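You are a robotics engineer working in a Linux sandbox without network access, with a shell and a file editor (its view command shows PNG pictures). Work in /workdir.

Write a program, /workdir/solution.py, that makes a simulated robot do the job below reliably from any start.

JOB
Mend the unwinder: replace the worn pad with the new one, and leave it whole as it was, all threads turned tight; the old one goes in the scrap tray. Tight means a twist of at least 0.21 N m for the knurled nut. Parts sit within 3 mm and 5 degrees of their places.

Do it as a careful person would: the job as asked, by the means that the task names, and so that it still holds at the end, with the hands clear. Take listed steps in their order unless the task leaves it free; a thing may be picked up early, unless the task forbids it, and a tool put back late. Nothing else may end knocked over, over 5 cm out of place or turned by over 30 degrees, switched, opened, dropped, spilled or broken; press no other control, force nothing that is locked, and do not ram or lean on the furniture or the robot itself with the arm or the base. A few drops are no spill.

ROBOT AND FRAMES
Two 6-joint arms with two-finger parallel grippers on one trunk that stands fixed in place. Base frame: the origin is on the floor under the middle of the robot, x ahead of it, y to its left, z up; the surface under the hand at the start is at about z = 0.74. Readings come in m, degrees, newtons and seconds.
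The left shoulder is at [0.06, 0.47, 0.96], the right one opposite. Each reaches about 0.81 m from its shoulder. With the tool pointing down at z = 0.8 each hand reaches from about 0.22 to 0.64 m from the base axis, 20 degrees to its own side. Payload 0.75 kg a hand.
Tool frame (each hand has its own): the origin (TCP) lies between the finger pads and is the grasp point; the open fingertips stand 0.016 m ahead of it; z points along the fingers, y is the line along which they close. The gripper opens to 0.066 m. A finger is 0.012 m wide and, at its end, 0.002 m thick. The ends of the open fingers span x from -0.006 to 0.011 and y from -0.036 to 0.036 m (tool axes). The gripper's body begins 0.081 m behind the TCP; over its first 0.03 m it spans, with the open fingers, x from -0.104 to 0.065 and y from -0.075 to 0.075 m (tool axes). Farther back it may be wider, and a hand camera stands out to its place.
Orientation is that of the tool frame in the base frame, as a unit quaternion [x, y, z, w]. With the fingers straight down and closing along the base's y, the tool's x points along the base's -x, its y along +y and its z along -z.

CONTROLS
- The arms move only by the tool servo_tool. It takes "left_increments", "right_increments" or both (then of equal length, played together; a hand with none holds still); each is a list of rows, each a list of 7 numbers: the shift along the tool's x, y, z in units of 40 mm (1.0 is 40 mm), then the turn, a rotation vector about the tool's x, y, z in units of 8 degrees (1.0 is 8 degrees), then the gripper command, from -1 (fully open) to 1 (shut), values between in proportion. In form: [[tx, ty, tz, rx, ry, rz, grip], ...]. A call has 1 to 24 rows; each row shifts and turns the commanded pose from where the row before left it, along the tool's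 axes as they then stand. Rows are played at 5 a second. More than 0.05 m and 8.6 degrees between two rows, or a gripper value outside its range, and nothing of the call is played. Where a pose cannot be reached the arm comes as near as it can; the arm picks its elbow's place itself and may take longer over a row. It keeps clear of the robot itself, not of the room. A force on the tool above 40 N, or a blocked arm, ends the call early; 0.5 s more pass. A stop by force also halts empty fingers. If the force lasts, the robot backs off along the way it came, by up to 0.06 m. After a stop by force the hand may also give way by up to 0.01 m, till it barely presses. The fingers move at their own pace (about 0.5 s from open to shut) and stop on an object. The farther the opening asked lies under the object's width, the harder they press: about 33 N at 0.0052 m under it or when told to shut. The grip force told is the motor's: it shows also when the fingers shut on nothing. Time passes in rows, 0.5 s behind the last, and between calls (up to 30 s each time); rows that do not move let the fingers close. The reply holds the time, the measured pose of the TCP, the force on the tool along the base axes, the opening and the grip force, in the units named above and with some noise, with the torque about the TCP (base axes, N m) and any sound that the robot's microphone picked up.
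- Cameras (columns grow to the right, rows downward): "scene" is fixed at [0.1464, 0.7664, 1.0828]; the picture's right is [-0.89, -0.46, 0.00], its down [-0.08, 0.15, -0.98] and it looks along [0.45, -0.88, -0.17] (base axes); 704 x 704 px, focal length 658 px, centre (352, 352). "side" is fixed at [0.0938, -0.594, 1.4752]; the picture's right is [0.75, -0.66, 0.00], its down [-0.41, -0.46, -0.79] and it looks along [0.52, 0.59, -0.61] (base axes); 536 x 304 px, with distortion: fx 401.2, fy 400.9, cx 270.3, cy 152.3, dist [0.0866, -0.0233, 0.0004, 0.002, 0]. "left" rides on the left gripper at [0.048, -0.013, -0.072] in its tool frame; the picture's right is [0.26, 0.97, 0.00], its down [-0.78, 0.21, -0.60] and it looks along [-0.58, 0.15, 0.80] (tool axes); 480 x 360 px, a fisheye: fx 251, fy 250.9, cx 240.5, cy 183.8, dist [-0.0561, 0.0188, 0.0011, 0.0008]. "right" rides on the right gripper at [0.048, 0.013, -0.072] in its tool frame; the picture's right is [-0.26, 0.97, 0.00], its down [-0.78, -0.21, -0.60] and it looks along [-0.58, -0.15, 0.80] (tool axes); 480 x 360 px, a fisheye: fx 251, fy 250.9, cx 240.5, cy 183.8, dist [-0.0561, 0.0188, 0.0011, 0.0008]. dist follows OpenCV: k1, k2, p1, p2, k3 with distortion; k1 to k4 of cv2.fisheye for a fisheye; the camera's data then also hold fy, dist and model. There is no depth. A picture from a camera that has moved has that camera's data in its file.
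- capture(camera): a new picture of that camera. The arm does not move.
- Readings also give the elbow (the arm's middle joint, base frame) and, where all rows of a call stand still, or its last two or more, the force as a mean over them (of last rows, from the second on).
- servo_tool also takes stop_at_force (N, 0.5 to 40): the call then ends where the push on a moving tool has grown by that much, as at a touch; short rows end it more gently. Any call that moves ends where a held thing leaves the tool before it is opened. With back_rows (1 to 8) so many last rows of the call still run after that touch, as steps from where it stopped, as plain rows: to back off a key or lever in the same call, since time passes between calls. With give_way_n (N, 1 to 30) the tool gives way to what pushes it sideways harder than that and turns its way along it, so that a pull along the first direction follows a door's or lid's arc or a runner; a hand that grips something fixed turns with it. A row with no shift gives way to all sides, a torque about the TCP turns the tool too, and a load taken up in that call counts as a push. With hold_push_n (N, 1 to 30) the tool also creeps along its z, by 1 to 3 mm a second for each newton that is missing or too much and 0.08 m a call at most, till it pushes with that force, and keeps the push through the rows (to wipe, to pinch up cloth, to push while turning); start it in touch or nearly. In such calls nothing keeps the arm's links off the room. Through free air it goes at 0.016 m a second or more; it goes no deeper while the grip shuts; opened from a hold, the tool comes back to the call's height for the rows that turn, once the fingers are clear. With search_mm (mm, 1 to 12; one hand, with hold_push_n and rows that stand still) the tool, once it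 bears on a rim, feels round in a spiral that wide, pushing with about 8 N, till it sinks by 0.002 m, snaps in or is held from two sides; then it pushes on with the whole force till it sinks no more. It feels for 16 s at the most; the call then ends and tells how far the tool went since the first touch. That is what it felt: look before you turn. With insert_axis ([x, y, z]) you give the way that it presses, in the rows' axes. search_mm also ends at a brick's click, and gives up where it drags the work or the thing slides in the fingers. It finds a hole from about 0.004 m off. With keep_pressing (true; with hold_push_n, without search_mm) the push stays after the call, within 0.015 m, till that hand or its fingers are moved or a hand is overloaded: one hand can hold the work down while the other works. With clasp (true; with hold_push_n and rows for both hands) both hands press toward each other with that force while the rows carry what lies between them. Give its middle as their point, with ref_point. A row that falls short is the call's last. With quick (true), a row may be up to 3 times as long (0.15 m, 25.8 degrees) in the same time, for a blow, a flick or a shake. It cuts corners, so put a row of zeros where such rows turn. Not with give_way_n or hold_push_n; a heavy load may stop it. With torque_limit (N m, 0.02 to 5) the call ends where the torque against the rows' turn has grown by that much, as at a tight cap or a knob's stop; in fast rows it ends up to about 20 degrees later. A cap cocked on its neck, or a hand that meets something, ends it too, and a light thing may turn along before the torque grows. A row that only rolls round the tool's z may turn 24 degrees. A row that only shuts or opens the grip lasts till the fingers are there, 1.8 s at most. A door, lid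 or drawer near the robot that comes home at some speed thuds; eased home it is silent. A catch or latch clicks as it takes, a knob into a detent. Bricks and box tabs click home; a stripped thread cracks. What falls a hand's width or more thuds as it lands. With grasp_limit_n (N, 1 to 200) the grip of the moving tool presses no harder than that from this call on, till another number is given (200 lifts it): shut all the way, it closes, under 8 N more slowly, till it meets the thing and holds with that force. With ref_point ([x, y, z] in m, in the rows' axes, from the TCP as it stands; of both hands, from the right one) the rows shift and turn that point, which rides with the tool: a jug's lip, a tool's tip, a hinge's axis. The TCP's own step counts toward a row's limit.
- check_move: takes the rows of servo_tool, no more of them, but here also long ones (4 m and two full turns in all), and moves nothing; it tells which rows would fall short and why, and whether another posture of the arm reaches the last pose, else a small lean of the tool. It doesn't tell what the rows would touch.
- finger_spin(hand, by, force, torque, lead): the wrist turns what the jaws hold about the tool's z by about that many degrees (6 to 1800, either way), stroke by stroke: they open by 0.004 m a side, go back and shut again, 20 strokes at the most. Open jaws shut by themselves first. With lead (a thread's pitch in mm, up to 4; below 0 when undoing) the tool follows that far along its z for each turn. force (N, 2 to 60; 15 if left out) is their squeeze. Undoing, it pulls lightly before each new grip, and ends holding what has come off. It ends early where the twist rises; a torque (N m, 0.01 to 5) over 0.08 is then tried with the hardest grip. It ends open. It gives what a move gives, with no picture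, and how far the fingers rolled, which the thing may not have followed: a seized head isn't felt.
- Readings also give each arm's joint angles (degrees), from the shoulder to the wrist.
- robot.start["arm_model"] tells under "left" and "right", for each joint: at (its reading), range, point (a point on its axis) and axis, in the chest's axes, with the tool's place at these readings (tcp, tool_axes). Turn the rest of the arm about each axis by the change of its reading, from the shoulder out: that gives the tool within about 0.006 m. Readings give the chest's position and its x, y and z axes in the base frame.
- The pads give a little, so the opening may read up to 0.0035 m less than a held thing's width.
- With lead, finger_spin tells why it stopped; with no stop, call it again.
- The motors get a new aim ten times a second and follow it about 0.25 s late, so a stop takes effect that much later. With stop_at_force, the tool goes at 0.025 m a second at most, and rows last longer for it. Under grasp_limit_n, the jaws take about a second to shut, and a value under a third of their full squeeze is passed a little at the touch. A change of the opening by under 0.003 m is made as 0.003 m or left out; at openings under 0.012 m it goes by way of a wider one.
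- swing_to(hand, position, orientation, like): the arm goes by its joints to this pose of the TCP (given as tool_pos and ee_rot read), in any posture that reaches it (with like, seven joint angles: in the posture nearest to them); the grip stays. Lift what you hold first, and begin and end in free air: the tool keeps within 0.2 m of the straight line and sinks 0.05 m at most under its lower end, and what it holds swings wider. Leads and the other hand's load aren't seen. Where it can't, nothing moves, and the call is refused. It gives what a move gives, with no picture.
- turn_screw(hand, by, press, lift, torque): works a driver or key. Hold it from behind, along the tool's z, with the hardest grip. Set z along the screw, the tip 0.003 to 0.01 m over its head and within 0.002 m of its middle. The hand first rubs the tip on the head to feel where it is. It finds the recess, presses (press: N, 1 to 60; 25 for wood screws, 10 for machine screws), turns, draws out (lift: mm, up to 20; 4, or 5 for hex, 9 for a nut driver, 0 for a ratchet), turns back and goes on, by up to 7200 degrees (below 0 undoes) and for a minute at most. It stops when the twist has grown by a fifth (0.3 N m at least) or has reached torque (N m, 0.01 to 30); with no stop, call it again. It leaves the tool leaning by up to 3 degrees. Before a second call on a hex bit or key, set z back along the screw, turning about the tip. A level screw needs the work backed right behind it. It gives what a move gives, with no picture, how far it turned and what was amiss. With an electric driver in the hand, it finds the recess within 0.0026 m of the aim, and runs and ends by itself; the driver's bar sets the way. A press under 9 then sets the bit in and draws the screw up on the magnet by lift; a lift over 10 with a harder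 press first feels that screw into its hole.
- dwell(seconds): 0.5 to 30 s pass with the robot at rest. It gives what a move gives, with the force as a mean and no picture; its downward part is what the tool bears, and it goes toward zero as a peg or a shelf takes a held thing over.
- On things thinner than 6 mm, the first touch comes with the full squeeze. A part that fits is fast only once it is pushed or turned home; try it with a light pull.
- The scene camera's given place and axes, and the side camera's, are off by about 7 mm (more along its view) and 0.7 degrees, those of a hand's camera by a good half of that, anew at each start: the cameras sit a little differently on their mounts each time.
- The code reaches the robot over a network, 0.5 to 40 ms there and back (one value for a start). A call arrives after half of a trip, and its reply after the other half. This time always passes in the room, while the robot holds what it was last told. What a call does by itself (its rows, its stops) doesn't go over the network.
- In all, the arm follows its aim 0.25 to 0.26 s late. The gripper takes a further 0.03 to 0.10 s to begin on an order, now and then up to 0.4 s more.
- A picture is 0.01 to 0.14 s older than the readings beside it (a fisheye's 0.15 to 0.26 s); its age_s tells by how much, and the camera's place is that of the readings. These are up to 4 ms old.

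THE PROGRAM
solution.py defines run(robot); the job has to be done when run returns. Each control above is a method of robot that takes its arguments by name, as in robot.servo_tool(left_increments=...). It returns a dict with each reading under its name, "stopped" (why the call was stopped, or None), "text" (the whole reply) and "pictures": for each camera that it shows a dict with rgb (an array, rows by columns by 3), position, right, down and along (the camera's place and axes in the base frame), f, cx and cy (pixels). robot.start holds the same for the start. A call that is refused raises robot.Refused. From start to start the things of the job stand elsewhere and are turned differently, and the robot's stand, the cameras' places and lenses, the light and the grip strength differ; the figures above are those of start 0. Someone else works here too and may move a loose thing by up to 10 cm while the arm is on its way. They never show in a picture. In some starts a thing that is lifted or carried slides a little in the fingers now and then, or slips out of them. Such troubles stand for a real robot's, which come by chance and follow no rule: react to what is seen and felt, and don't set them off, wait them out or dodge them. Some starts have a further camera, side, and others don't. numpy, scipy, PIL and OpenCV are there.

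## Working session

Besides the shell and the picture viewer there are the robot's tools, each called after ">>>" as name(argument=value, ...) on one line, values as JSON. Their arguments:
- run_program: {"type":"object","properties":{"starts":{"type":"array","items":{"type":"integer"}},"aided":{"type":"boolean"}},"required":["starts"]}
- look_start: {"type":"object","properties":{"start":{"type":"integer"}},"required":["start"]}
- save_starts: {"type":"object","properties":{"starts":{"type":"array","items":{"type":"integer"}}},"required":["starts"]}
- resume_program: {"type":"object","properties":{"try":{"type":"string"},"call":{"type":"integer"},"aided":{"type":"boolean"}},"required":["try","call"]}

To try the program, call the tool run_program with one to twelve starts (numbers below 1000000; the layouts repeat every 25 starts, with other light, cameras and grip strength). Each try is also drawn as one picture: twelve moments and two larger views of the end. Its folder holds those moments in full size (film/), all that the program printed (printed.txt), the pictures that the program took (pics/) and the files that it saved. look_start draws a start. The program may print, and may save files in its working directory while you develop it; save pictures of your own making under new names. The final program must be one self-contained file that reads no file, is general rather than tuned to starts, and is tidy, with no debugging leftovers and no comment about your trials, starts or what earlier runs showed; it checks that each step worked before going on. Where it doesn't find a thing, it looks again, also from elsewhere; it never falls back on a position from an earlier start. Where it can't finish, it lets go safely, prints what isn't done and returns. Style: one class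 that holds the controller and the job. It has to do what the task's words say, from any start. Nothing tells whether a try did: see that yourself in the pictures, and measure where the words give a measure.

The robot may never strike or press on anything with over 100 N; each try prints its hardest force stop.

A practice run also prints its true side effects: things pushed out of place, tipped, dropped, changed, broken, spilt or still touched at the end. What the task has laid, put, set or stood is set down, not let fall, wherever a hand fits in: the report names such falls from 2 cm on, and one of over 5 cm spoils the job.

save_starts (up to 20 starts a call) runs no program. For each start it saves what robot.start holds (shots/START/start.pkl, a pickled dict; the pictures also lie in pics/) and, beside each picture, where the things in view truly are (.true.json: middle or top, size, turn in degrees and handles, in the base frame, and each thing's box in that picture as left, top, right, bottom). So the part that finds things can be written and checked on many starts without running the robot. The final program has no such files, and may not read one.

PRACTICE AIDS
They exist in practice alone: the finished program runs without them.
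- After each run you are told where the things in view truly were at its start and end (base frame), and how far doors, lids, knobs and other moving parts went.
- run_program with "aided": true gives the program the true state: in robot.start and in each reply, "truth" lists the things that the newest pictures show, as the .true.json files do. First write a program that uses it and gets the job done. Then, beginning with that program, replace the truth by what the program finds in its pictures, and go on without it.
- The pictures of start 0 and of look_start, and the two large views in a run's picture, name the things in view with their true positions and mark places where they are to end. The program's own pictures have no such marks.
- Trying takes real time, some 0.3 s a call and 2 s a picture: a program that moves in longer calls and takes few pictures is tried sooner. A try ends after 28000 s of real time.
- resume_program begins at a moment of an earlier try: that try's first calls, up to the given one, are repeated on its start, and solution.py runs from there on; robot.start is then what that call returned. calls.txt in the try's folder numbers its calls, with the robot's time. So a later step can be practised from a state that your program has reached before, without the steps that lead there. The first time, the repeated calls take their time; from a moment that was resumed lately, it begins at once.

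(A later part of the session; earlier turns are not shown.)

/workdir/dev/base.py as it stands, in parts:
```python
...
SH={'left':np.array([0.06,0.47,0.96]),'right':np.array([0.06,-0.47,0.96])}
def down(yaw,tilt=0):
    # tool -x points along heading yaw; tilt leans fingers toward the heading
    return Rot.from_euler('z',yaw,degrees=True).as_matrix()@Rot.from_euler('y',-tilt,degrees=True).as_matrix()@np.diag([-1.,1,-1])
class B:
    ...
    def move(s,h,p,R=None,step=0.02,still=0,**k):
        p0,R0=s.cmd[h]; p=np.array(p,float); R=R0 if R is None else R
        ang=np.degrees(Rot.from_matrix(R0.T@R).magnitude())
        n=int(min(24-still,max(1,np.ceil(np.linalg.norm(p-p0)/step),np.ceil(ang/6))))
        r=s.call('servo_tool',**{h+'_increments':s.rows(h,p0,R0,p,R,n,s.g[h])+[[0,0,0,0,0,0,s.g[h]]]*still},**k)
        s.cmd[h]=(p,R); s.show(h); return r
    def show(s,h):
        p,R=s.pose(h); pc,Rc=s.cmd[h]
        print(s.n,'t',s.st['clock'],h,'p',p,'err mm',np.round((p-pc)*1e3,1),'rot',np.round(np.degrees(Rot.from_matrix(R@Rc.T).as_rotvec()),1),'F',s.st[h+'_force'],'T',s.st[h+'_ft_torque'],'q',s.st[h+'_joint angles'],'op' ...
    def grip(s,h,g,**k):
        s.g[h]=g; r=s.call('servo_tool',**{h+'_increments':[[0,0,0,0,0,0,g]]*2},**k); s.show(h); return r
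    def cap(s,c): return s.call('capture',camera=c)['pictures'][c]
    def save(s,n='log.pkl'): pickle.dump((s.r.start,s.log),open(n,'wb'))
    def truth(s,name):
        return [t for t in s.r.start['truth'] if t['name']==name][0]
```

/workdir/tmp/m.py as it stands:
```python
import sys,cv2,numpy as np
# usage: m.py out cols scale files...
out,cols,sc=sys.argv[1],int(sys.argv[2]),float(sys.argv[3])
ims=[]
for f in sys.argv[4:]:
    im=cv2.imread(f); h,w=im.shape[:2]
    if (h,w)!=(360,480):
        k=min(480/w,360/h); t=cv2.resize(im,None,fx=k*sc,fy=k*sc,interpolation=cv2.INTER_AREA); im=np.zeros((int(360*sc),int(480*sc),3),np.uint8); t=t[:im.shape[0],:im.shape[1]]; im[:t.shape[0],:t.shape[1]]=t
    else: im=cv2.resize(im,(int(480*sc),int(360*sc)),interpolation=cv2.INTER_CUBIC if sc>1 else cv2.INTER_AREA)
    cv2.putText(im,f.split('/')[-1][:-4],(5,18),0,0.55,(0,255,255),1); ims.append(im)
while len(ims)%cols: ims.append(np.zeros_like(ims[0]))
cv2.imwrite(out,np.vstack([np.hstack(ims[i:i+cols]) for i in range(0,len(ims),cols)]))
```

View /workdir/tmp/a.png

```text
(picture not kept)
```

View /workdir/runs/003_start0/pics/068_scene.png

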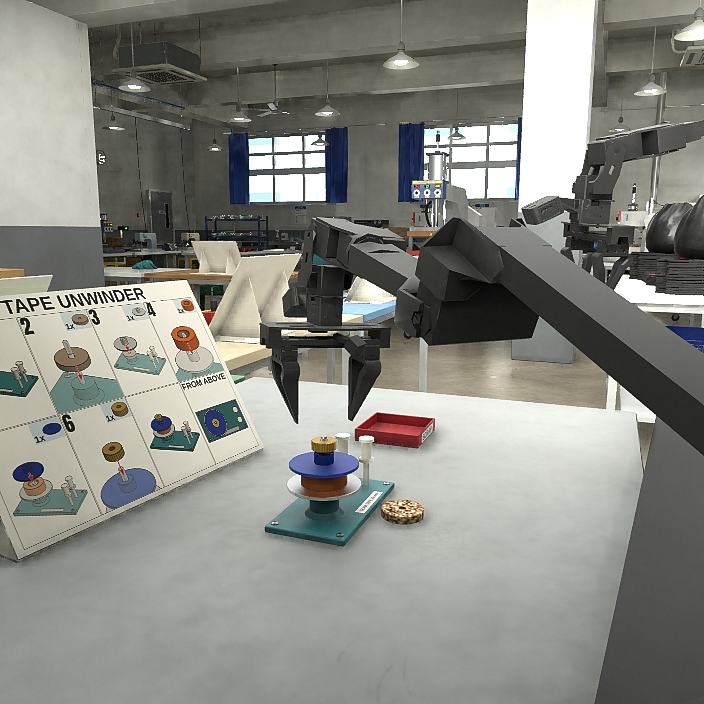

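```bash
cd /workdir; cat > dev/kin.py <<'E'
import numpy as np
from scipy.spatial.transform import Rotation as Rot
np.set_printoptions(precision=4,suppress=True,linewidth=200)
def rot(v): return Rot.from_rotvec(v).as_matrix()
def rotvec(R): return Rot.from_matrix(R).as_rotvec()
class Arm:
    J=[0,1,3,4,5,6]
    def __init__(s,start,h):
        m=start['arm_model'][h]; s.q0=np.radians(np.array(m['at'])[s.J])
        s.pt=np.array(m['point'])[s.J]+[0,0,0.96]; a=np.array(m['axis'])[s.J]; s.ax=a/np.linalg.norm(a,axis=1)[:,None]
        s.p0=np.array(m['tcp'])+[0,0,0.96]; s.R0=Rot.from_matrix(np.array(m['tool_axes']).T).as_matrix()
    def fk(s,q,jac=False):
        R=np.eye(3);t=np.zeros(3);ax=[];pt=[]
        for i in range(6):
            ax.append(R@s.ax[i]);pt.append(R@s.pt[i]+t)
            Ri=rot(s.ax[i]*(q[i]-s.q0[i])); t=t+R@(s.pt[i]-Ri@s.pt[i]); R=R@Ri
        p=R@s.p0+t; R=R@s.R0
        if not jac: return p,R
        ax=np.array(ax); return p,R,np.vstack([np.cross(ax,p-np.array(pt)).T,ax.T])
    def ik(s,p,R,q,w=1e-5,n=60):
        q0=q.copy()
        for _ in range(n):
            pp,RR,J=s.fk(q,True); e=np.r_[p-pp,0.2*rotvec(R@RR.T)]; J=J*np.r_[1,1,1,.2,.2,.2][:,None]
            d=np.linalg.solve(J.T@J+w*np.eye(6),J.T@e); q=q+d
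            if abs(d).max()<1e-6: break
        return q
E
cat > tmp/an1.py <<'E'
import sys,pickle; sys.path.insert(0,'dev')
from kin import *
st,log=pickle.load(open('runs/003_start0/log.pkl','rb'))
A=Arm(st,'left'); p,R=A.p0.copy(),A.R0.copy()
for i,(n,k,r) in enumerate(log):
    if 'left_increments' not in k: continue
    for row in k['left_increments']:
        p=p+R@np.array(row[:3])*0.04; R=R@rot(np.radians(np.array(row[3:6])*8))
    qm=np.radians(np.array(r['left_joint angles'])[A.J])
    qc=A.ik(p,R,qm); pm,Rm,J=A.fk(qm,True)
    tau=J.T@np.r_[r['left_force'],r['left_ft_torque']]
    if i<34 or i%4==0: print(i+1,np.round(np.degrees(qm-qc),2),'tau',np.round(tau,2),'fk',np.round((pm-r['left_tool_pos'])*1e3,1))
print(log[-1][2].keys()); print(log[5][2].keys())
E
python3 tmp/an1.py
```

```text
2 [ 0.04 -0.46  0.43 -0.03  0.18  0.04] tau [ 0.06  0.65  2.83 -0.09  2.18 -0.02] fk [ 0.3  0.5 -0.7]
3 [ 0.04 -0.46  0.33 -0.03  0.18  0.04] tau [ 0.01  0.6   3.02 -0.07  2.36  0.01] fk [ 0.4  0.4 -0.1]
4 [ 0.04 -0.46  0.33 -0.03  0.18  0.04] tau [-0.    0.66  3.01 -0.09  2.31  0.03] fk [ 0.4  0.4 -0.1]
5 [ 0.04 -0.46  0.33 -0.03  0.18  0.04] tau [0.35 0.77 3.1  0.03 2.33 0.02] fk [ 0.4  0.4 -0.1]
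7 [ 0.14 -0.33  0.21 -0.03 -0.12  0.04] tau [ 0.11  1.27  3.45 -0.04  2.5  -0.01] fk [-0.1  0.   0.3]
9 [ 0.14  0.16 -0.41 -0.03  0.11  0.13] tau [ 0.14 -0.9  -0.5  -0.03 -0.06  0.04] fk [-0.1  0.2 -0.3]
11 [ 0.14  1.44 -2.75 -0.03  1.18  0.13] tau [ 0.01 -1.08 -0.87 -0.09 -0.53  0.06] fk [ 0.2  0.  -0.3]
12 [ 0.14  2.45 -3.06 -0.03  1.67  0.13] tau [0.31 1.64 1.07 0.02 0.35 0.01] fk [0.1 0.3 0. ]
13 [ 0.14  3.41 -4.66 -0.03  2.51  0.13] tau [ 0.18 -0.87 -1.99 -0.02 -2.5   0.03] fk [ 0.   0.4 -0. ]
14 [ 0.14  3.58 -3.87 -0.03  1.96  0.03] tau [-0.49 -0.45 -2.78 -0.26 -3.92  0.02] fk [0.3 0.  0.2]
15 [ 0.14  3.17 -3.24 -0.03  1.83  0.03] tau [-0.17 -0.92 -3.21 -0.11 -4.07  0.03] fk [ 0.   0.3 -0.3]
16 [ 0.14  2.72 -2.41 -0.03  1.35  0.03] tau [-0.04 -1.01 -3.54 -0.1  -4.3   0.04] fk [ 0.1 -0.1  0.2]
17 [ 0.14  3.02 -2.99 -0.03  1.63  0.03] tau [ 0.   -1.1  -3.83 -0.13 -4.6  -0.  ] fk [ 0.1 -0.1  0.3]
18 [ 0.14  2.69 -2.1  -0.03  1.17  0.03] tau [-0.03 -1.49 -3.97 -0.09 -4.36  0.08] fk [ 0.   0.4 -0. ]
19 [ 0.14  2.12 -1.49 -0.03  0.93  0.03] tau [ 0.27  1.76  1.18 -0.    0.33  0.02] fk [-0.3  0.3 -0.5]
20 [ 0.14  1.42 -1.71 -0.03  1.05  0.03] tau [ 0.04  1.35  2.09 -0.05  1.92  0.04] fk [0.  0.1 0.3]
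21 [ 0.14  0.97 -2.04 -0.03  1.13  0.03] tau [-0.1   0.85  2.55 -0.1   3.04  0.04] fk [-0.1  0.1 -0. ]
22 [ 0.14  0.38 -0.77 -0.03  0.56  0.03] tau [ 0.04  1.58  3.04 -0.1   3.22  0.01] fk [-0.2  0.2 -0.6]
23 [ 0.14  0.71 -1.56 -0.03  1.01  0.03] tau [ 0.23  1.21  2.55 -0.    2.91  0.05] fk [-0.   0.3 -0.1]
24 [ 0.14  1.15 -2.56 -0.03  1.47  0.03] tau [0.46 0.63 1.73 0.06 2.24 0.02] fk [ 0.1 -0.2  0.3]
25 [ 0.14  1.14 -2.45 -0.03  1.38  0.13] tau [-0.01  0.02  1.24 -0.06  2.03  0.06] fk [0.2 0.  0.4]
26 [ 0.14  1.66 -3.31 -0.03  1.71  0.13] tau [ 0.01 -0.65  0.31 -0.07  1.13  0.04] fk [-0.1  0.1 -0.8]
27 [ 0.13  1.76 -3.71 -0.03  2.01  0.12] tau [-0.35 -0.17  0.58 -0.21  1.19  0.04] fk [0.4 0.1 0.3]
28 [ 0.13  1.75 -3.6  -0.03  1.91  0.12] tau [-0.11 -0.79  0.01 -0.13  0.72  0.02] fk [ 0.3  0.3 -0.3]
29 [ 0.23  2.05 -4.29 -0.03  2.3   0.12] tau [ 0.24 -1.26 -0.14  0.    0.89  0.03] fk [-0.3 -0.2  0.1]
30 [ 0.22  2.24 -4.58 -0.03  2.49  0.11] tau [-0.24 -0.65  0.03 -0.19  0.64  0.  ] fk [-0.2  0.  -0.6]
31 [ 0.22  2.43 -5.05 -0.03  2.78  0.21] tau [-0.12 -0.93 -0.12 -0.14  0.63  0.01] fk [-0.3 -0.1  0. ]
32 [ 0.22  2.42 -5.03 -0.03  2.77  0.21] tau [-0.04 -1.01 -0.16 -0.11  0.64 -0.  ] fk [-0.4 -0.2 -0.3]
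33 [ 0.21  2.5  -5.29 -0.03  2.85  0.2 ] tau [ 0.43 -0.74 -0.06  0.07  0.57  0.05] fk [ 0.1 -0.1  0.6]
34 [ 0.21  2.78 -5.66 -0.03  3.04  0.2 ] tau [-0.03 -0.86 -0.16 -0.09  0.51  0.06] fk [-0.1  0.1 -0.4]
37 [-0.08  2.93 -5.95 -0.03  3.18 -0.09] tau [-0.16 -1.23 -0.56 -0.15  0.1  -0.02] fk [-0.3 -0.3 -0.4]
41 [-0.17  3.06 -6.21 -0.03  3.31 -0.18] tau [ 0.07 -1.31 -0.51 -0.05  0.27  0.01] fk [-0.2 -0.1 -0.2]
45 [-0.16  2.26 -4.14 -0.03  2.04 -0.17] tau [-0.08 -0.83 -0.37 -0.12  0.07  0.02] fk [ 0. -0. -0.]
49 [-0.16  0.1   0.98 -0.03 -0.38 -0.17] tau [-0.34  0.11  0.09 -0.22  0.07  0.  ] fk [-0.1 -0.1  0.1]
53 [-0.16  1.28 -1.77 -0.03  1.16 -0.17] tau [ 0.13 -0.21 -0.13 -0.07 -0.05  0.04] fk [-0.  -0.1  0.1]
57 [-0.16  2.84 -5.68 -0.03  3.3  -0.17] tau [-0.39 -1.24 -0.4  -0.19  0.42  0.03] fk [-0.  -0.2  0.1]
61 [-0.16  3.06 -6.21 -0.03  3.51 -0.17] tau [ 0.4  -1.28 -0.39  0.03  0.48  0.02] fk [-0.2 -0.  -0.4]
dict_keys(['stopped', 'text', 'taken', 'truth', 'pictures'])
dict_keys(['stopped', 'text', 'taken', 'truth', 'pictures'])
```

```bash
cd /workdir; cat > dev/e2.py <<'E'
def run(robot):
    b=B(robot)
    c=np.array(b.truth('reel cheek')['centre'])*[1,1,0]
    h='left' if np.linalg.norm(c-SH['left'])<np.linalg.norm(c-SH['right']) else 'right'; o='right' if h=='left' else 'left'
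    A=Arm(robot.start,h)
    try:
        yaw=np.degrees(np.arctan2(*(c-SH[h])[1::-1]))
        u=np.array([np.cos(np.radians(yaw)),np.sin(np.radians(yaw)),0]); v=np.cross([0,0,1],u)
        sg=1 if o=='left' else -1
        b.move(o,[0.28,sg*0.35,1.0],down(-sg*25))
        b.cap(h)
        b.move(h,c-0.1*u+[0,0,0.95],down(yaw)); b.cap(h)
        b.move(h,c-0.03*u+[0,0,0.91],down(yaw,10)); b.cap(h)
        q0=A.ik(*b.cmd[h],np.radians(np.array(b.st[h+'_joint angles'])[A.J]))
        for j,amp in enumerate([1,2,2,2,2,2]):
            for i,a in enumerate([.25,.5,1,.75,.5,.25,0,-.5,-1,-.75,-.5,-.25,0]):
                q=q0.copy(); q[j]+=np.radians(a*amp); b.move(h,*A.fk(q))
                if i in(6,12): b.cap(h)
        for du,dv,z,dy,t in [(-.05,0,.9,0,0),(-.01,0,.88,0,0),(0,0,.88,0,15),(0,0,.88,0,30),(-.03,0,.9,45,0),(-.03,0,.9,90,0),(-.03,0,.9,-45,0),(-.03,0,.9,-90,0),(-.08,.06,.89,-20,10),(-.08,-.06,.89,20,10),(-.12,0,.83,0,15),(-.12,0,.80,0,35),(-.15,0,.95,0,-10),(-.1,0,1.0,0,0)]:
            b.move(h,c+du*u+dv*v+[0,0,z],down(yaw+dy,t)); b.cap(h)
        for g in (-.5,0,.5,1): b.grip(h,g); b.grip(h,g); b.cap(h)
    finally: b.save()
E
cat dev/kin.py dev/base.py dev/e2.py > solution.py
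```

```text
(no output)
```

>>> run_program(starts=[0,1,8], aided=true)

```text
start 0: the program ran to its end; ended at 104 s after 136 calls; force stops 0; side effects: none; picture: runs/004_start0/film.png
truly, at the start (base frame, m): new pad middle [0.441, 0.047, 0.745], turned -116.0 degrees; reel plate middle [0.522, 0.099, 0.794], turned -84.0 degrees; bonding tape reel middle [0.522, 0.099, 0.797], turned -84.0 degrees; reel cheek middle [0.522, 0.099, 0.816], turned -84.0 degrees; knurled nut middle [0.522, 0.099, 0.832], turned -84.0 degrees; scrap tray top [0.578, -0.247, 0.743], turned -84.0 degrees
truly, at the end (base frame, m): new pad middle [0.441, 0.047, 0.745], turned -116.0 degrees; reel plate middle [0.522, 0.099, 0.794], turned -84.0 degrees; bonding tape reel middle [0.522, 0.099, 0.797], turned -84.0 degrees; reel cheek middle [0.522, 0.099, 0.816], turned -84.0 degrees; knurled nut middle [0.522, 0.099, 0.832], turned -84.0 degrees; scrap tray top [0.578, -0.247, 0.743], turned -84.0 degrees; scrap tray middle [0.578, -0.247, 0.751], turned -84.0 degrees; leaflet middle [0.837, 0.129, 0.873], turned -93.0 degrees
 op 0.0661 0.1 None []
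115 t 88.7 left p [0.4217 0.1025 0.8904] err mm [-0.4  0.2  0.4] rot [-0.   0.2 -0.2] F [-6.8, 6.3, -0.7] T [-0.2, -0.04, 0.01] q [47.2, 30.4, 0.0, 79.3, -5.1, 61.7, 30.4] op 0.0661 0.1 None []
117 t 90.3 left p [0.4278 0.1736 0.8222] err mm [-0.6 -0.5 -7.8] rot [0.8 0.7 0.1] F [7.2, -6.7, -5.4] T [0.14, 0.07, -0.06] q [38.9, 26.7, 0.0, 101.4, -0.3, 37.9, 0.4] op 0.0661 0.0 None []
119 t 91.8 left p [0.4296 0.1707 0.8005] err mm [ 1.2 -3.4  0.5] rot [-0.1  0.4 -0. ] F [3.2, -2.3, -0.8] T [0.07, 0.14, 0.04] q [39.0, 25.4, 0.0, 117.9, 3.2, 1.9, -2.8] op 0.0661 0.2 None []
121 t 94.0 left p [0.405  0.1934 0.9511] err mm [-0.   0.5  1.1] rot [-0.4 -0.1 -0. ] F [-7.5, 5.5, -0.6] T [-0.06, -0.07, -0.01] q [38.6, 25.1, 0.0, 76.2, 0.2, 88.3, -0.2] op 0.0661 0.0 None []
123 t 95.4 left p [0.444  0.1623 1.001 ] err mm [-0.   0.7  1. ] rot [-0.2  0.2  0.1] F [-8.9, 6.6, -3.4] T [-0.1, -0.14, -0.01] q [38.6, 27.7, 0.0, 61.8, 0.2, 90.6, -0.1] op 0.0661 0.0 None []
125 t 96.6 left p [0.4443 0.1622 1.0011] err mm [0.3 0.6 1.1] rot [-0.2  0.2  0.1] F [-4.2, 4.1, -1.2] T [0.06, 0.06, 0.01] q [38.6, 27.8, 0.0, 61.6, 0.2, 90.7, -0.1] op 0.0501 0.1 None []
126 t 97.5 left p [0.4443 0.1622 1.0011] err mm [0.3 0.6 1.1] rot [-0.2  0.2  0.1] F [-3.1, 3.2, -1.1] T [0.03, 0.07, 0.02] q [38.6, 27.8, 0.0, 61.6, 0.2, 90.7, -0.1] op 0.0501 0.1 None []
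128 t 98.8 left p [0.4443 0.1622 1.0011] err mm [0.3 0.6 1.1] rot [-0.2  0.2  0.1] F [-4.6, 3.9, -0.7] T [-0.04, 0.05, 0.03] q [38.6, 27.8, 0.0, 61.6, 0.2, 90.7, -0.1] op 0.033 0.2 None []
129 t 99.7 left p [0.4443 0.1622 1.0011] err mm [0.3 0.6 1.1] rot [-0.2  0.2  0.1] F [-5.9, 4.0, -0.9] T [0.0, 0.06, 0.02] q [38.6, 27.8, 0.0, 61.6, 0.2, 90.7, -0.1] op 0.033 0.0 None []
131 t 100.9 left p [0.4443 0.1622 1.0011] err mm [0.3 0.6 1.1] rot [-0.2  0.2  0.1] F [-5.1, 3.8, -0.2] T [0.01, 0.06, -0.03] q [38.6, 27.8, 0.0, 61.6, 0.2, 90.7, -0.1] op 0.0171 0.0 None []
132 t 101.8 left p [0.4443 0.1622 1.0011] err mm [0.3 0.6 1.1] rot [-0.2  0.2  0.1] F [-4.4, 3.8, -0.2] T [0.03, 0.04, -0.01] q [38.6, 27.8, 0.0, 61.6, 0.2, 90.7, -0.1] op 0.0171 0.1 None []
134 t 103.0 left p [0.4443 0.1622 1.0011] err mm [0.3 0.6 1.1] rot [-0.2  0.2  0.1] F [-4.7, 4.6, 0.0] T [0.03, 0.08, -0.02] q [38.6, 27.8, 0.0, 61.6, 0.2, 90.7, -0.1] op 0.0 25.4 None []
135 t 104.0 left p [0.4443 0.1622 1.0011] err mm [0.3 0.6 1.1] rot [-0.2  0.2  0.1] F [-5.5, 3.4, -0.5] T [0.03, 0.09, 0.0] q [38.6, 27.8, 0.0, 61.6, 0.2, 90.7, -0.1] op 0.0 25.8 None []

start 1: the program ran to its end; ended at 100 s after 136 calls; force stops 0; side effects: none; picture: runs/004_start1/film.png
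truly, at the start (base frame, m): new pad middle [0.478, 0.11, 0.745], turned -148.0 degrees; reel plate middle [0.497, -0.066, 0.794], turned -105.0 degrees; bonding tape reel middle [0.497, -0.066, 0.797], turned -105.0 degrees; reel cheek middle [0.497, -0.066, 0.816], turned -105.0 degrees; knurled nut middle [0.497, -0.066, 0.832], turned -105.0 degrees; scrap tray top [0.427, -0.409, 0.743], turned -105.0 degrees; scrap tray middle [0.427, -0.409, 0.751], turned -105.0 degrees; leaflet middle [0.689, -0.22, 0.873], turned -97.0 degrees
truly, at the end (base frame, m): new pad middle [0.478, 0.11, 0.745], turned -148.0 degrees; reel plate middle [0.497, -0.066, 0.794], turned -105.0 degrees; bonding tape reel middle [0.497, -0.066, 0.797], turned -105.0 degrees; reel cheek middle [0.497, -0.066, 0.816], turned -105.0 degrees; knurled nut middle [0.497, -0.066, 0.832], turned -105.0 degrees; scrap tray top [0.427, -0.409, 0.743], turned -105.0 degrees; leaflet middle [0.689, -0.22, 0.873], turned -97.0 degrees; scrap tray middle [0.427, -0.409, 0.751], turned -105.0 degrees
.1 -1.   0.4] rot [-0.   0.  -0.4] F [-8.9, -6.5, -0.4] T [0.06, -0.24, 0.03] q [34.3, 30.8, 0.0, 78.7, 5.2, 61.9, -30.2] op 0.066 0.1 None []
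117 t 86.7 right p [ 0.4085 -0.147   0.8226] err mm [-0.4  0.5 -7.4] rot [-0.7  0.6  0.3] F [7.6, 6.9, -4.2] T [-0.05, 0.17, 0.0] q [42.9, 27.1, 0.0, 100.6, -0.1, 38.3, -0.1] op 0.066 0.0 None []
119 t 88.0 right p [ 0.4109 -0.1473  0.7998] err mm [ 2.   0.2 -0.2] rot [-0.5  0.2  0. ] F [4.4, 3.2, -0.7] T [-0.14, 0.09, 0.02] q [42.7, 25.7, 0.0, 117.5, -4.8, 2.3, 4.5] op 0.066 0.1 None []
121 t 90.1 right p [ 0.3863 -0.1681  0.9513] err mm [-0.6 -0.3  1.3] rot [ 0.3 -0.3  0.1] F [-8.2, -6.5, -1.4] T [0.16, -0.05, -0.03] q [42.8, 25.6, 0.0, 75.2, 0.0, 88.8, 0.0] op 0.066 0.1 None []
123 t 91.5 right p [ 0.4233 -0.1345  1.0002] err mm [-0.3 -0.6  0.2] rot [-0.3  0.   0.1] F [-8.5, -9.0, -4.4] T [0.14, -0.15, -0.01] q [42.8, 28.4, 0.0, 60.8, -0.2, 91.0, 0.0] op 0.066 0.0 None []
125 t 92.6 right p [ 0.4236 -0.1341  1.0006] err mm [ 0.  -0.2  0.6] rot [-0.2 -0.1 -0. ] F [-9.1, -9.0, -3.2] T [0.19, -0.16, 0.03] q [42.8, 28.5, 0.0, 60.6, -0.2, 91.0, 0.0] op 0.0499 0.1 None []
126 t 93.5 right p [ 0.4236 -0.1341  1.0006] err mm [ 0.  -0.2  0.6] rot [-0.2 -0.1 -0. ] F [-9.1, -9.0, -3.3] T [0.2, -0.14, 0.06] q [42.8, 28.5, 0.0, 60.6, -0.2, 91.0, 0.0] op 0.0499 0.0 None []
128 t 94.7 right p [ 0.4236 -0.1341  1.0006] err mm [ 0.  -0.2  0.6] rot [-0.2 -0.1 -0. ] F [-5.3, -4.7, -1.8] T [0.09, -0.05, 0.0] q [42.8, 28.5, 0.0, 60.6, -0.2, 91.0, 0.0] op 0.0331 0.1 None []
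129 t 95.6 right p [ 0.4236 -0.1341  1.0006] err mm [ 0.  -0.2  0.6] rot [-0.2 -0.1 -0. ] F [-5.0, -4.3, -1.2] T [0.1, -0.01, 0.02] q [42.8, 28.5, 0.0, 60.6, -0.2, 91.0, 0.0] op 0.0331 0.1 None []
131 t 96.7 right p [ 0.4236 -0.1341  1.0006] err mm [ 0.  -0.2  0.6] rot [-0.2 -0.1 -0. ] F [-5.3, -5.8, -1.8] T [0.09, -0.03, 0.0] q [42.8, 28.5, 0.0, 60.6, -0.2, 91.0, 0.0] op 0.017 0.0 None []
132 t 97.6 right p [ 0.4236 -0.1341  1.0006] err mm [ 0.  -0.2  0.6] rot [-0.2 -0.1 -0. ] F [-5.6, -5.1, -1.6] T [0.1, -0.04, 0.01] q [42.8, 28.5, 0.0, 60.6, -0.2, 91.0, 0.0] op 0.017 0.1 None []
134 t 98.8 right p [ 0.4236 -0.1341  1.0006] err mm [ 0.  -0.2  0.6] rot [-0.2 -0.1 -0. ] F [-4.9, -4.7, -1.2] T [0.08, -0.02, 0.0] q [42.8, 28.5, 0.0, 60.6, -0.2, 91.0, 0.0] op 0.0 25.7 None []
135 t 99.7 right p [ 0.4236 -0.1341  1.0006] err mm [ 0.  -0.2  0.6] rot [-0.2 -0.1 -0. ] F [-4.0, -5.1, -3.1] T [0.07, -0.04, 0.0] q [42.8, 28.5, 0.0, 60.6, -0.2, 91.0, 0.0] op 0.0 25.7 None []

start 8: the program ran to its end; ended at 103 s after 136 calls; force stops 0; side effects: none; picture: runs/004_start8/film.png
truly, at the start (base frame, m): new pad middle [0.39, 0.127, 0.745], turned 53.0 degrees; reel plate middle [0.483, 0.104, 0.794], turned -82.0 degrees; bonding tape reel middle [0.483, 0.104, 0.797], turned -82.0 degrees; reel cheek middle [0.483, 0.104, 0.816], turned -82.0 degrees; knurled nut middle [0.483, 0.104, 0.832], turned -82.0 degrees; scrap tray top [0.551, -0.24, 0.743], turned -82.0 degrees; scrap tray middle [0.551, -0.24, 0.751], turned -82.0 degrees
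truly, at the end (base frame, m): new pad middle [0.39, 0.127, 0.745], turned 53.0 degrees; reel plate middle [0.483, 0.104, 0.794], turned -82.0 degrees; bonding tape reel middle [0.483, 0.104, 0.797], turned -82.0 degrees; reel cheek middle [0.483, 0.104, 0.816], turned -82.0 degrees; knurled nut middle [0.483, 0.104, 0.832], turned -82.0 degrees; scrap tray top [0.551, -0.24, 0.743], turned -82.0 degrees; leaflet middle [0.713, 0.162, 0.873], turned -91.0 degrees; scrap tray middle [0.551, -0.24, 0.751], turned -82.0 degrees
 87.9 left p [0.3819 0.1122 0.8881] err mm [-1.3  1.2 -1.9] rot [ 0.3  0.1 -0.3] F [-5.2, 5.8, -1.4] T [-0.18, -0.08, 0.0] q [50.0, 24.4, 0.0, 89.9, -5.8, 57.4, 31.5] op 0.0659 0.1 None []
117 t 89.5 left p [0.3927 0.1827 0.8242] err mm [ 0.4  0.2 -5.8] rot [0.4 0.8 0.3] F [7.4, -5.5, -4.3] T [0.15, 0.1, -0.06] q [40.8, 21.7, 0.0, 109.8, 0.1, 34.4, 0.2] op 0.0659 0.1 None []
119 t 90.9 left p [0.3941 0.179  0.8049] err mm [ 1.8 -3.5  4.9] rot [-0.4  0.1  0.1] F [1.2, -2.0, 3.1] T [0.06, 0.04, 0.03] q [41.0, 21.0, 0.0, 125.7, -3.5, -1.9, 3.8] op 0.0659 0.1 None []
121 t 93.1 left p [0.3677 0.2026 0.9495] err mm [-1.9  0.5 -0.5] rot [-0.3 -0.1 -0.1] F [-8.1, 6.4, -2.3] T [-0.08, -0.1, -0.01] q [40.9, 18.6, 0.0, 86.7, 0.2, 84.6, -0.1] op 0.0659 0.1 None []
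123 t 94.5 left p [0.4057 0.171  0.9995] err mm [-1.7  1.6 -0.5] rot [-0.1  0.  -0.1] F [-7.8, 7.0, -3.5] T [-0.07, -0.23, 0.0] q [40.8, 19.9, 0.0, 74.5, 0.1, 85.7, -0.2] op 0.0659 0.0 None []
125 t 95.7 left p [0.4062 0.1706 0.9997] err mm [-1.2  1.2 -0.3] rot [-0.1  0.  -0.1] F [-8.7, 6.7, -2.7] T [-0.04, -0.03, 0.0] q [40.8, 20.0, 0.0, 74.2, 0.1, 85.9, -0.2] op 0.05 0.0 None []
126 t 96.7 left p [0.4062 0.1706 0.9997] err mm [-1.2  1.2 -0.3] rot [-0.1  0.  -0.1] F [-9.1, 8.1, -3.9] T [-0.08, 0.03, -0.01] q [40.8, 20.0, 0.0, 74.2, 0.1, 85.9, -0.2] op 0.05 0.0 None []
128 t 97.8 left p [0.4062 0.1706 0.9997] err mm [-1.2  1.2 -0.3] rot [-0.1  0.  -0.1] F [-7.1, 6.2, -3.6] T [-0.17, -0.1, 0.05] q [40.8, 20.0, 0.0, 74.2, 0.1, 85.9, -0.2] op 0.0329 0.0 None []
129 t 98.8 left p [0.4062 0.1706 0.9997] err mm [-1.2  1.2 -0.3] rot [-0.1  0.  -0.1] F [-7.6, 5.6, -3.1] T [-0.18, -0.11, 0.01] q [40.8, 20.0, 0.0, 74.2, 0.1, 85.9, -0.2] op 0.0329 0.0 None []
131 t 100.0 left p [0.4062 0.1706 0.9997] err mm [-1.2  1.2 -0.3] rot [-0.1  0.  -0.1] F [-7.0, 6.1, -4.7] T [-0.16, -0.13, 0.01] q [40.8, 20.0, 0.0, 74.2, 0.1, 85.9, -0.2] op 0.017 0.0 None []
132 t 100.9 left p [0.4062 0.1706 0.9997] err mm [-1.2  1.2 -0.3] rot [-0.1  0.  -0.1] F [-7.0, 5.8, -2.6] T [-0.2, -0.1, 0.01] q [40.8, 20.0, 0.0, 74.2, 0.1, 85.9, -0.2] op 0.017 0.0 None []
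134 t 102.1 left p [0.4062 0.1706 0.9997] err mm [-1.2  1.2 -0.3] rot [-0.1  0.  -0.1] F [-7.9, 5.5, -3.1] T [-0.15, -0.13, 0.01] q [40.8, 20.0, 0.0, 74.2, 0.1, 85.9, -0.2] op 0.0 25.3 None []
135 t 103.1 left p [0.4062 0.1706 0.9997] err mm [-1.2  1.2 -0.3] rot [-0.1  0.  -0.1] F [-6.1, 6.3, -4.2] T [-0.15, -0.08, -0.02] q [40.8, 20.0, 0.0, 74.2, 0.1, 85.9, -0.2] op 0.0 24.6 None []
```

```bash
cd /workdir; sed -i "s/        print(s.n,'t'/        print(file=LOG,flush=True,*(s.n,'t'/; s/list(s.log\[-1\]\[2\].get('pictures',{})))/))/" dev/base.py; sed -i "s/^SH=/LOG=open('log.txt','w')\nSH=/" dev/base.py
cat > tmp/an2.py <<'E'
import sys,pickle; sys.path.insert(0,'dev')
from kin import *
for run,h in(('runs/004_start0','left'),('runs/004_start1','right'),('runs/004_start8','left')):
  st,log=pickle.load(open(run+'/log.pkl','rb'))
  A=Arm(st,h); p,R=np.array(st[h+'_tool_pos']),Rot.from_quat(st[h+'_ee_rot']).as_matrix()
  E=[]
  for i,(n,k,r) in enumerate(log):
    if h+'_increments' not in k: continue
    for row in k[h+'_increments']:
        p=p+R@np.array(row[:3])*0.04; R=R@rot(np.radians(np.array(row[3:6])*8))
    qm=np.radians(np.array(r[h+'_joint angles'])[A.J])
    qc=A.ik(p,R,qm); E.append(np.r_[np.degrees(qm-qc),np.degrees(qm)])
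  E=np.array(E); print(run,E[1,6:])
  for j in range(6): print(j,' '.join('%5.2f'%x for x in E[2+13*j:15+13*j,j]),'| others max',np.round(np.ptp(E[2+13*j:15+13*j,:6],axis=0),1))
print('cmd',[.25,.5,1,.75,.5,.25,0,-.5,-1,-.75,-.5,-.25,0])
E
python3 tmp/an2.py; cd runs/004_start8/pics; python3 /workdir/tmp/m.py /workdir/tmp/a.png 4 0.9 $(ls *_left.png | sed -n '2,4p;17,33p')
```

```text
runs/004_start0 [38.9 38.2 61.5  0.1 70.9 -0.1]
0 -0.11 -0.16 -0.06  0.19  0.14  0.19  0.24  0.14  0.14 -0.11 -0.06 -0.21 -0.16 | others max [0.4 0.2 0.2 0.  0.1 0.3]
1 -0.16  0.04 -0.26  0.24  0.74  1.24  1.74  1.84  1.64  1.14  0.64  0.14 -0.06 | others max [0.1 2.1 0.2 0.2 0.6 0. ]
2 -0.71 -1.11 -0.51 -0.61 -0.61 -0.11 -0.01 -0.51 -0.41 -0.51 -0.81 -0.91 -1.11 | others max [0.  0.2 1.1 0.1 0.5 0.1]
3  0.00 -0.10 -0.10  0.30  0.40  0.40  0.20  0.60  0.30  0.00 -0.20 -0.20 -0.10 | others max [0.  0.  0.1 0.8 0.3 0.3]
4  0.32  0.32  0.42  0.32  0.32  0.32  0.32  0.82  0.52  0.12  0.22  0.22  0.02 | others max [0.  0.  0.1 0.2 0.8 0. ]
5 -0.24 -0.34 -0.54 -0.04  0.16  0.26  0.16  0.16  0.16 -0.14 -0.14 -0.24 -0.24 | others max [0.  0.  0.  0.2 0.3 0.8]
runs/004_start1 [42.7 38.8 60.6 -0.1 71.3  0.2]
0 -0.10 -0.15 -0.05  0.20  0.15  0.10  0.15  0.05  0.15 -0.10 -0.15 -0.10 -0.05 | others max [0.3 0.  0.1 0.  0.3 0.1]
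1 -0.18 -0.28 -0.28  0.22  0.72  1.22  1.72  1.92  1.82  1.32  0.82  0.32 -0.08 | others max [0.  2.2 0.4 0.2 0.8 0.3]
2 -0.79 -0.89 -0.79 -0.19 -0.29 -0.29 -0.49  0.21  0.21 -0.29 -0.79 -0.69 -0.79 | others max [0.  0.3 1.1 0.2 0.4 0.2]
3 -0.40 -0.50 -0.40  0.20  0.10  0.10  0.20  0.20  0.20 -0.30 -0.20 -0.20 -0.30 | others max [0.  0.  0.2 0.7 0.4 0.3]
4  0.13  0.03  0.03  0.53  0.53  0.73  0.93  0.53  0.43  0.23 -0.07  0.03  0.13 | others max [0.  0.  0.1 0.2 1.  0.2]
5 -0.36  0.04  0.04  0.14  0.34  0.24  0.34  0.64  0.44 -0.06 -0.16 -0.16 -0.16 | others max [0.1 0.  0.1 0.2 0.6 1. ]
runs/004_start8 [41.  30.8 74.7 -0.1 65.4  0.1]
0 -0.01 -0.16  0.04  0.29  0.24  0.19  0.04  0.14  0.04 -0.21 -0.26 -0.11 -0.26 | others max [0.5 0.1 0.2 0.3 0.5 0.3]
1 -0.40 -0.20 -0.20  0.30  0.80  1.30  1.50  1.50  1.30  0.80  0.30 -0.20 -0.30 | others max [0.2 1.9 0.1 0.3 0.4 0.4]
2 -0.10 -0.60 -0.50  0.10  0.20  0.00  0.00  0.10  0.40 -0.20 -0.70 -0.20 -0.50 | others max [0.  0.3 1.1 0.3 0.7 0.1]
3 -0.21 -0.01 -0.21  0.09  0.39  0.19 -0.01  0.29  0.19 -0.01 -0.21 -0.31 -0.01 | others max [0.  0.  0.1 0.7 0.2 0.2]
4 -0.14  0.16 -0.24  0.16  0.56  0.66  0.56  0.56  0.36  0.26 -0.04 -0.34 -0.04 | others max [0.  0.  0.1 0.2 1.  0.1]
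5 -0.05 -0.35  0.05  0.35  0.65  0.25  0.25  0.25 -0.05 -0.25 -0.35 -0.25 -0.25 | others max [0.  0.1 0.1 0.5 0.7 1. ]
cmd [0.25, 0.5, 1, 0.75, 0.5, 0.25, 0, -0.5, -1, -0.75, -0.5, -0.25, 0]
```

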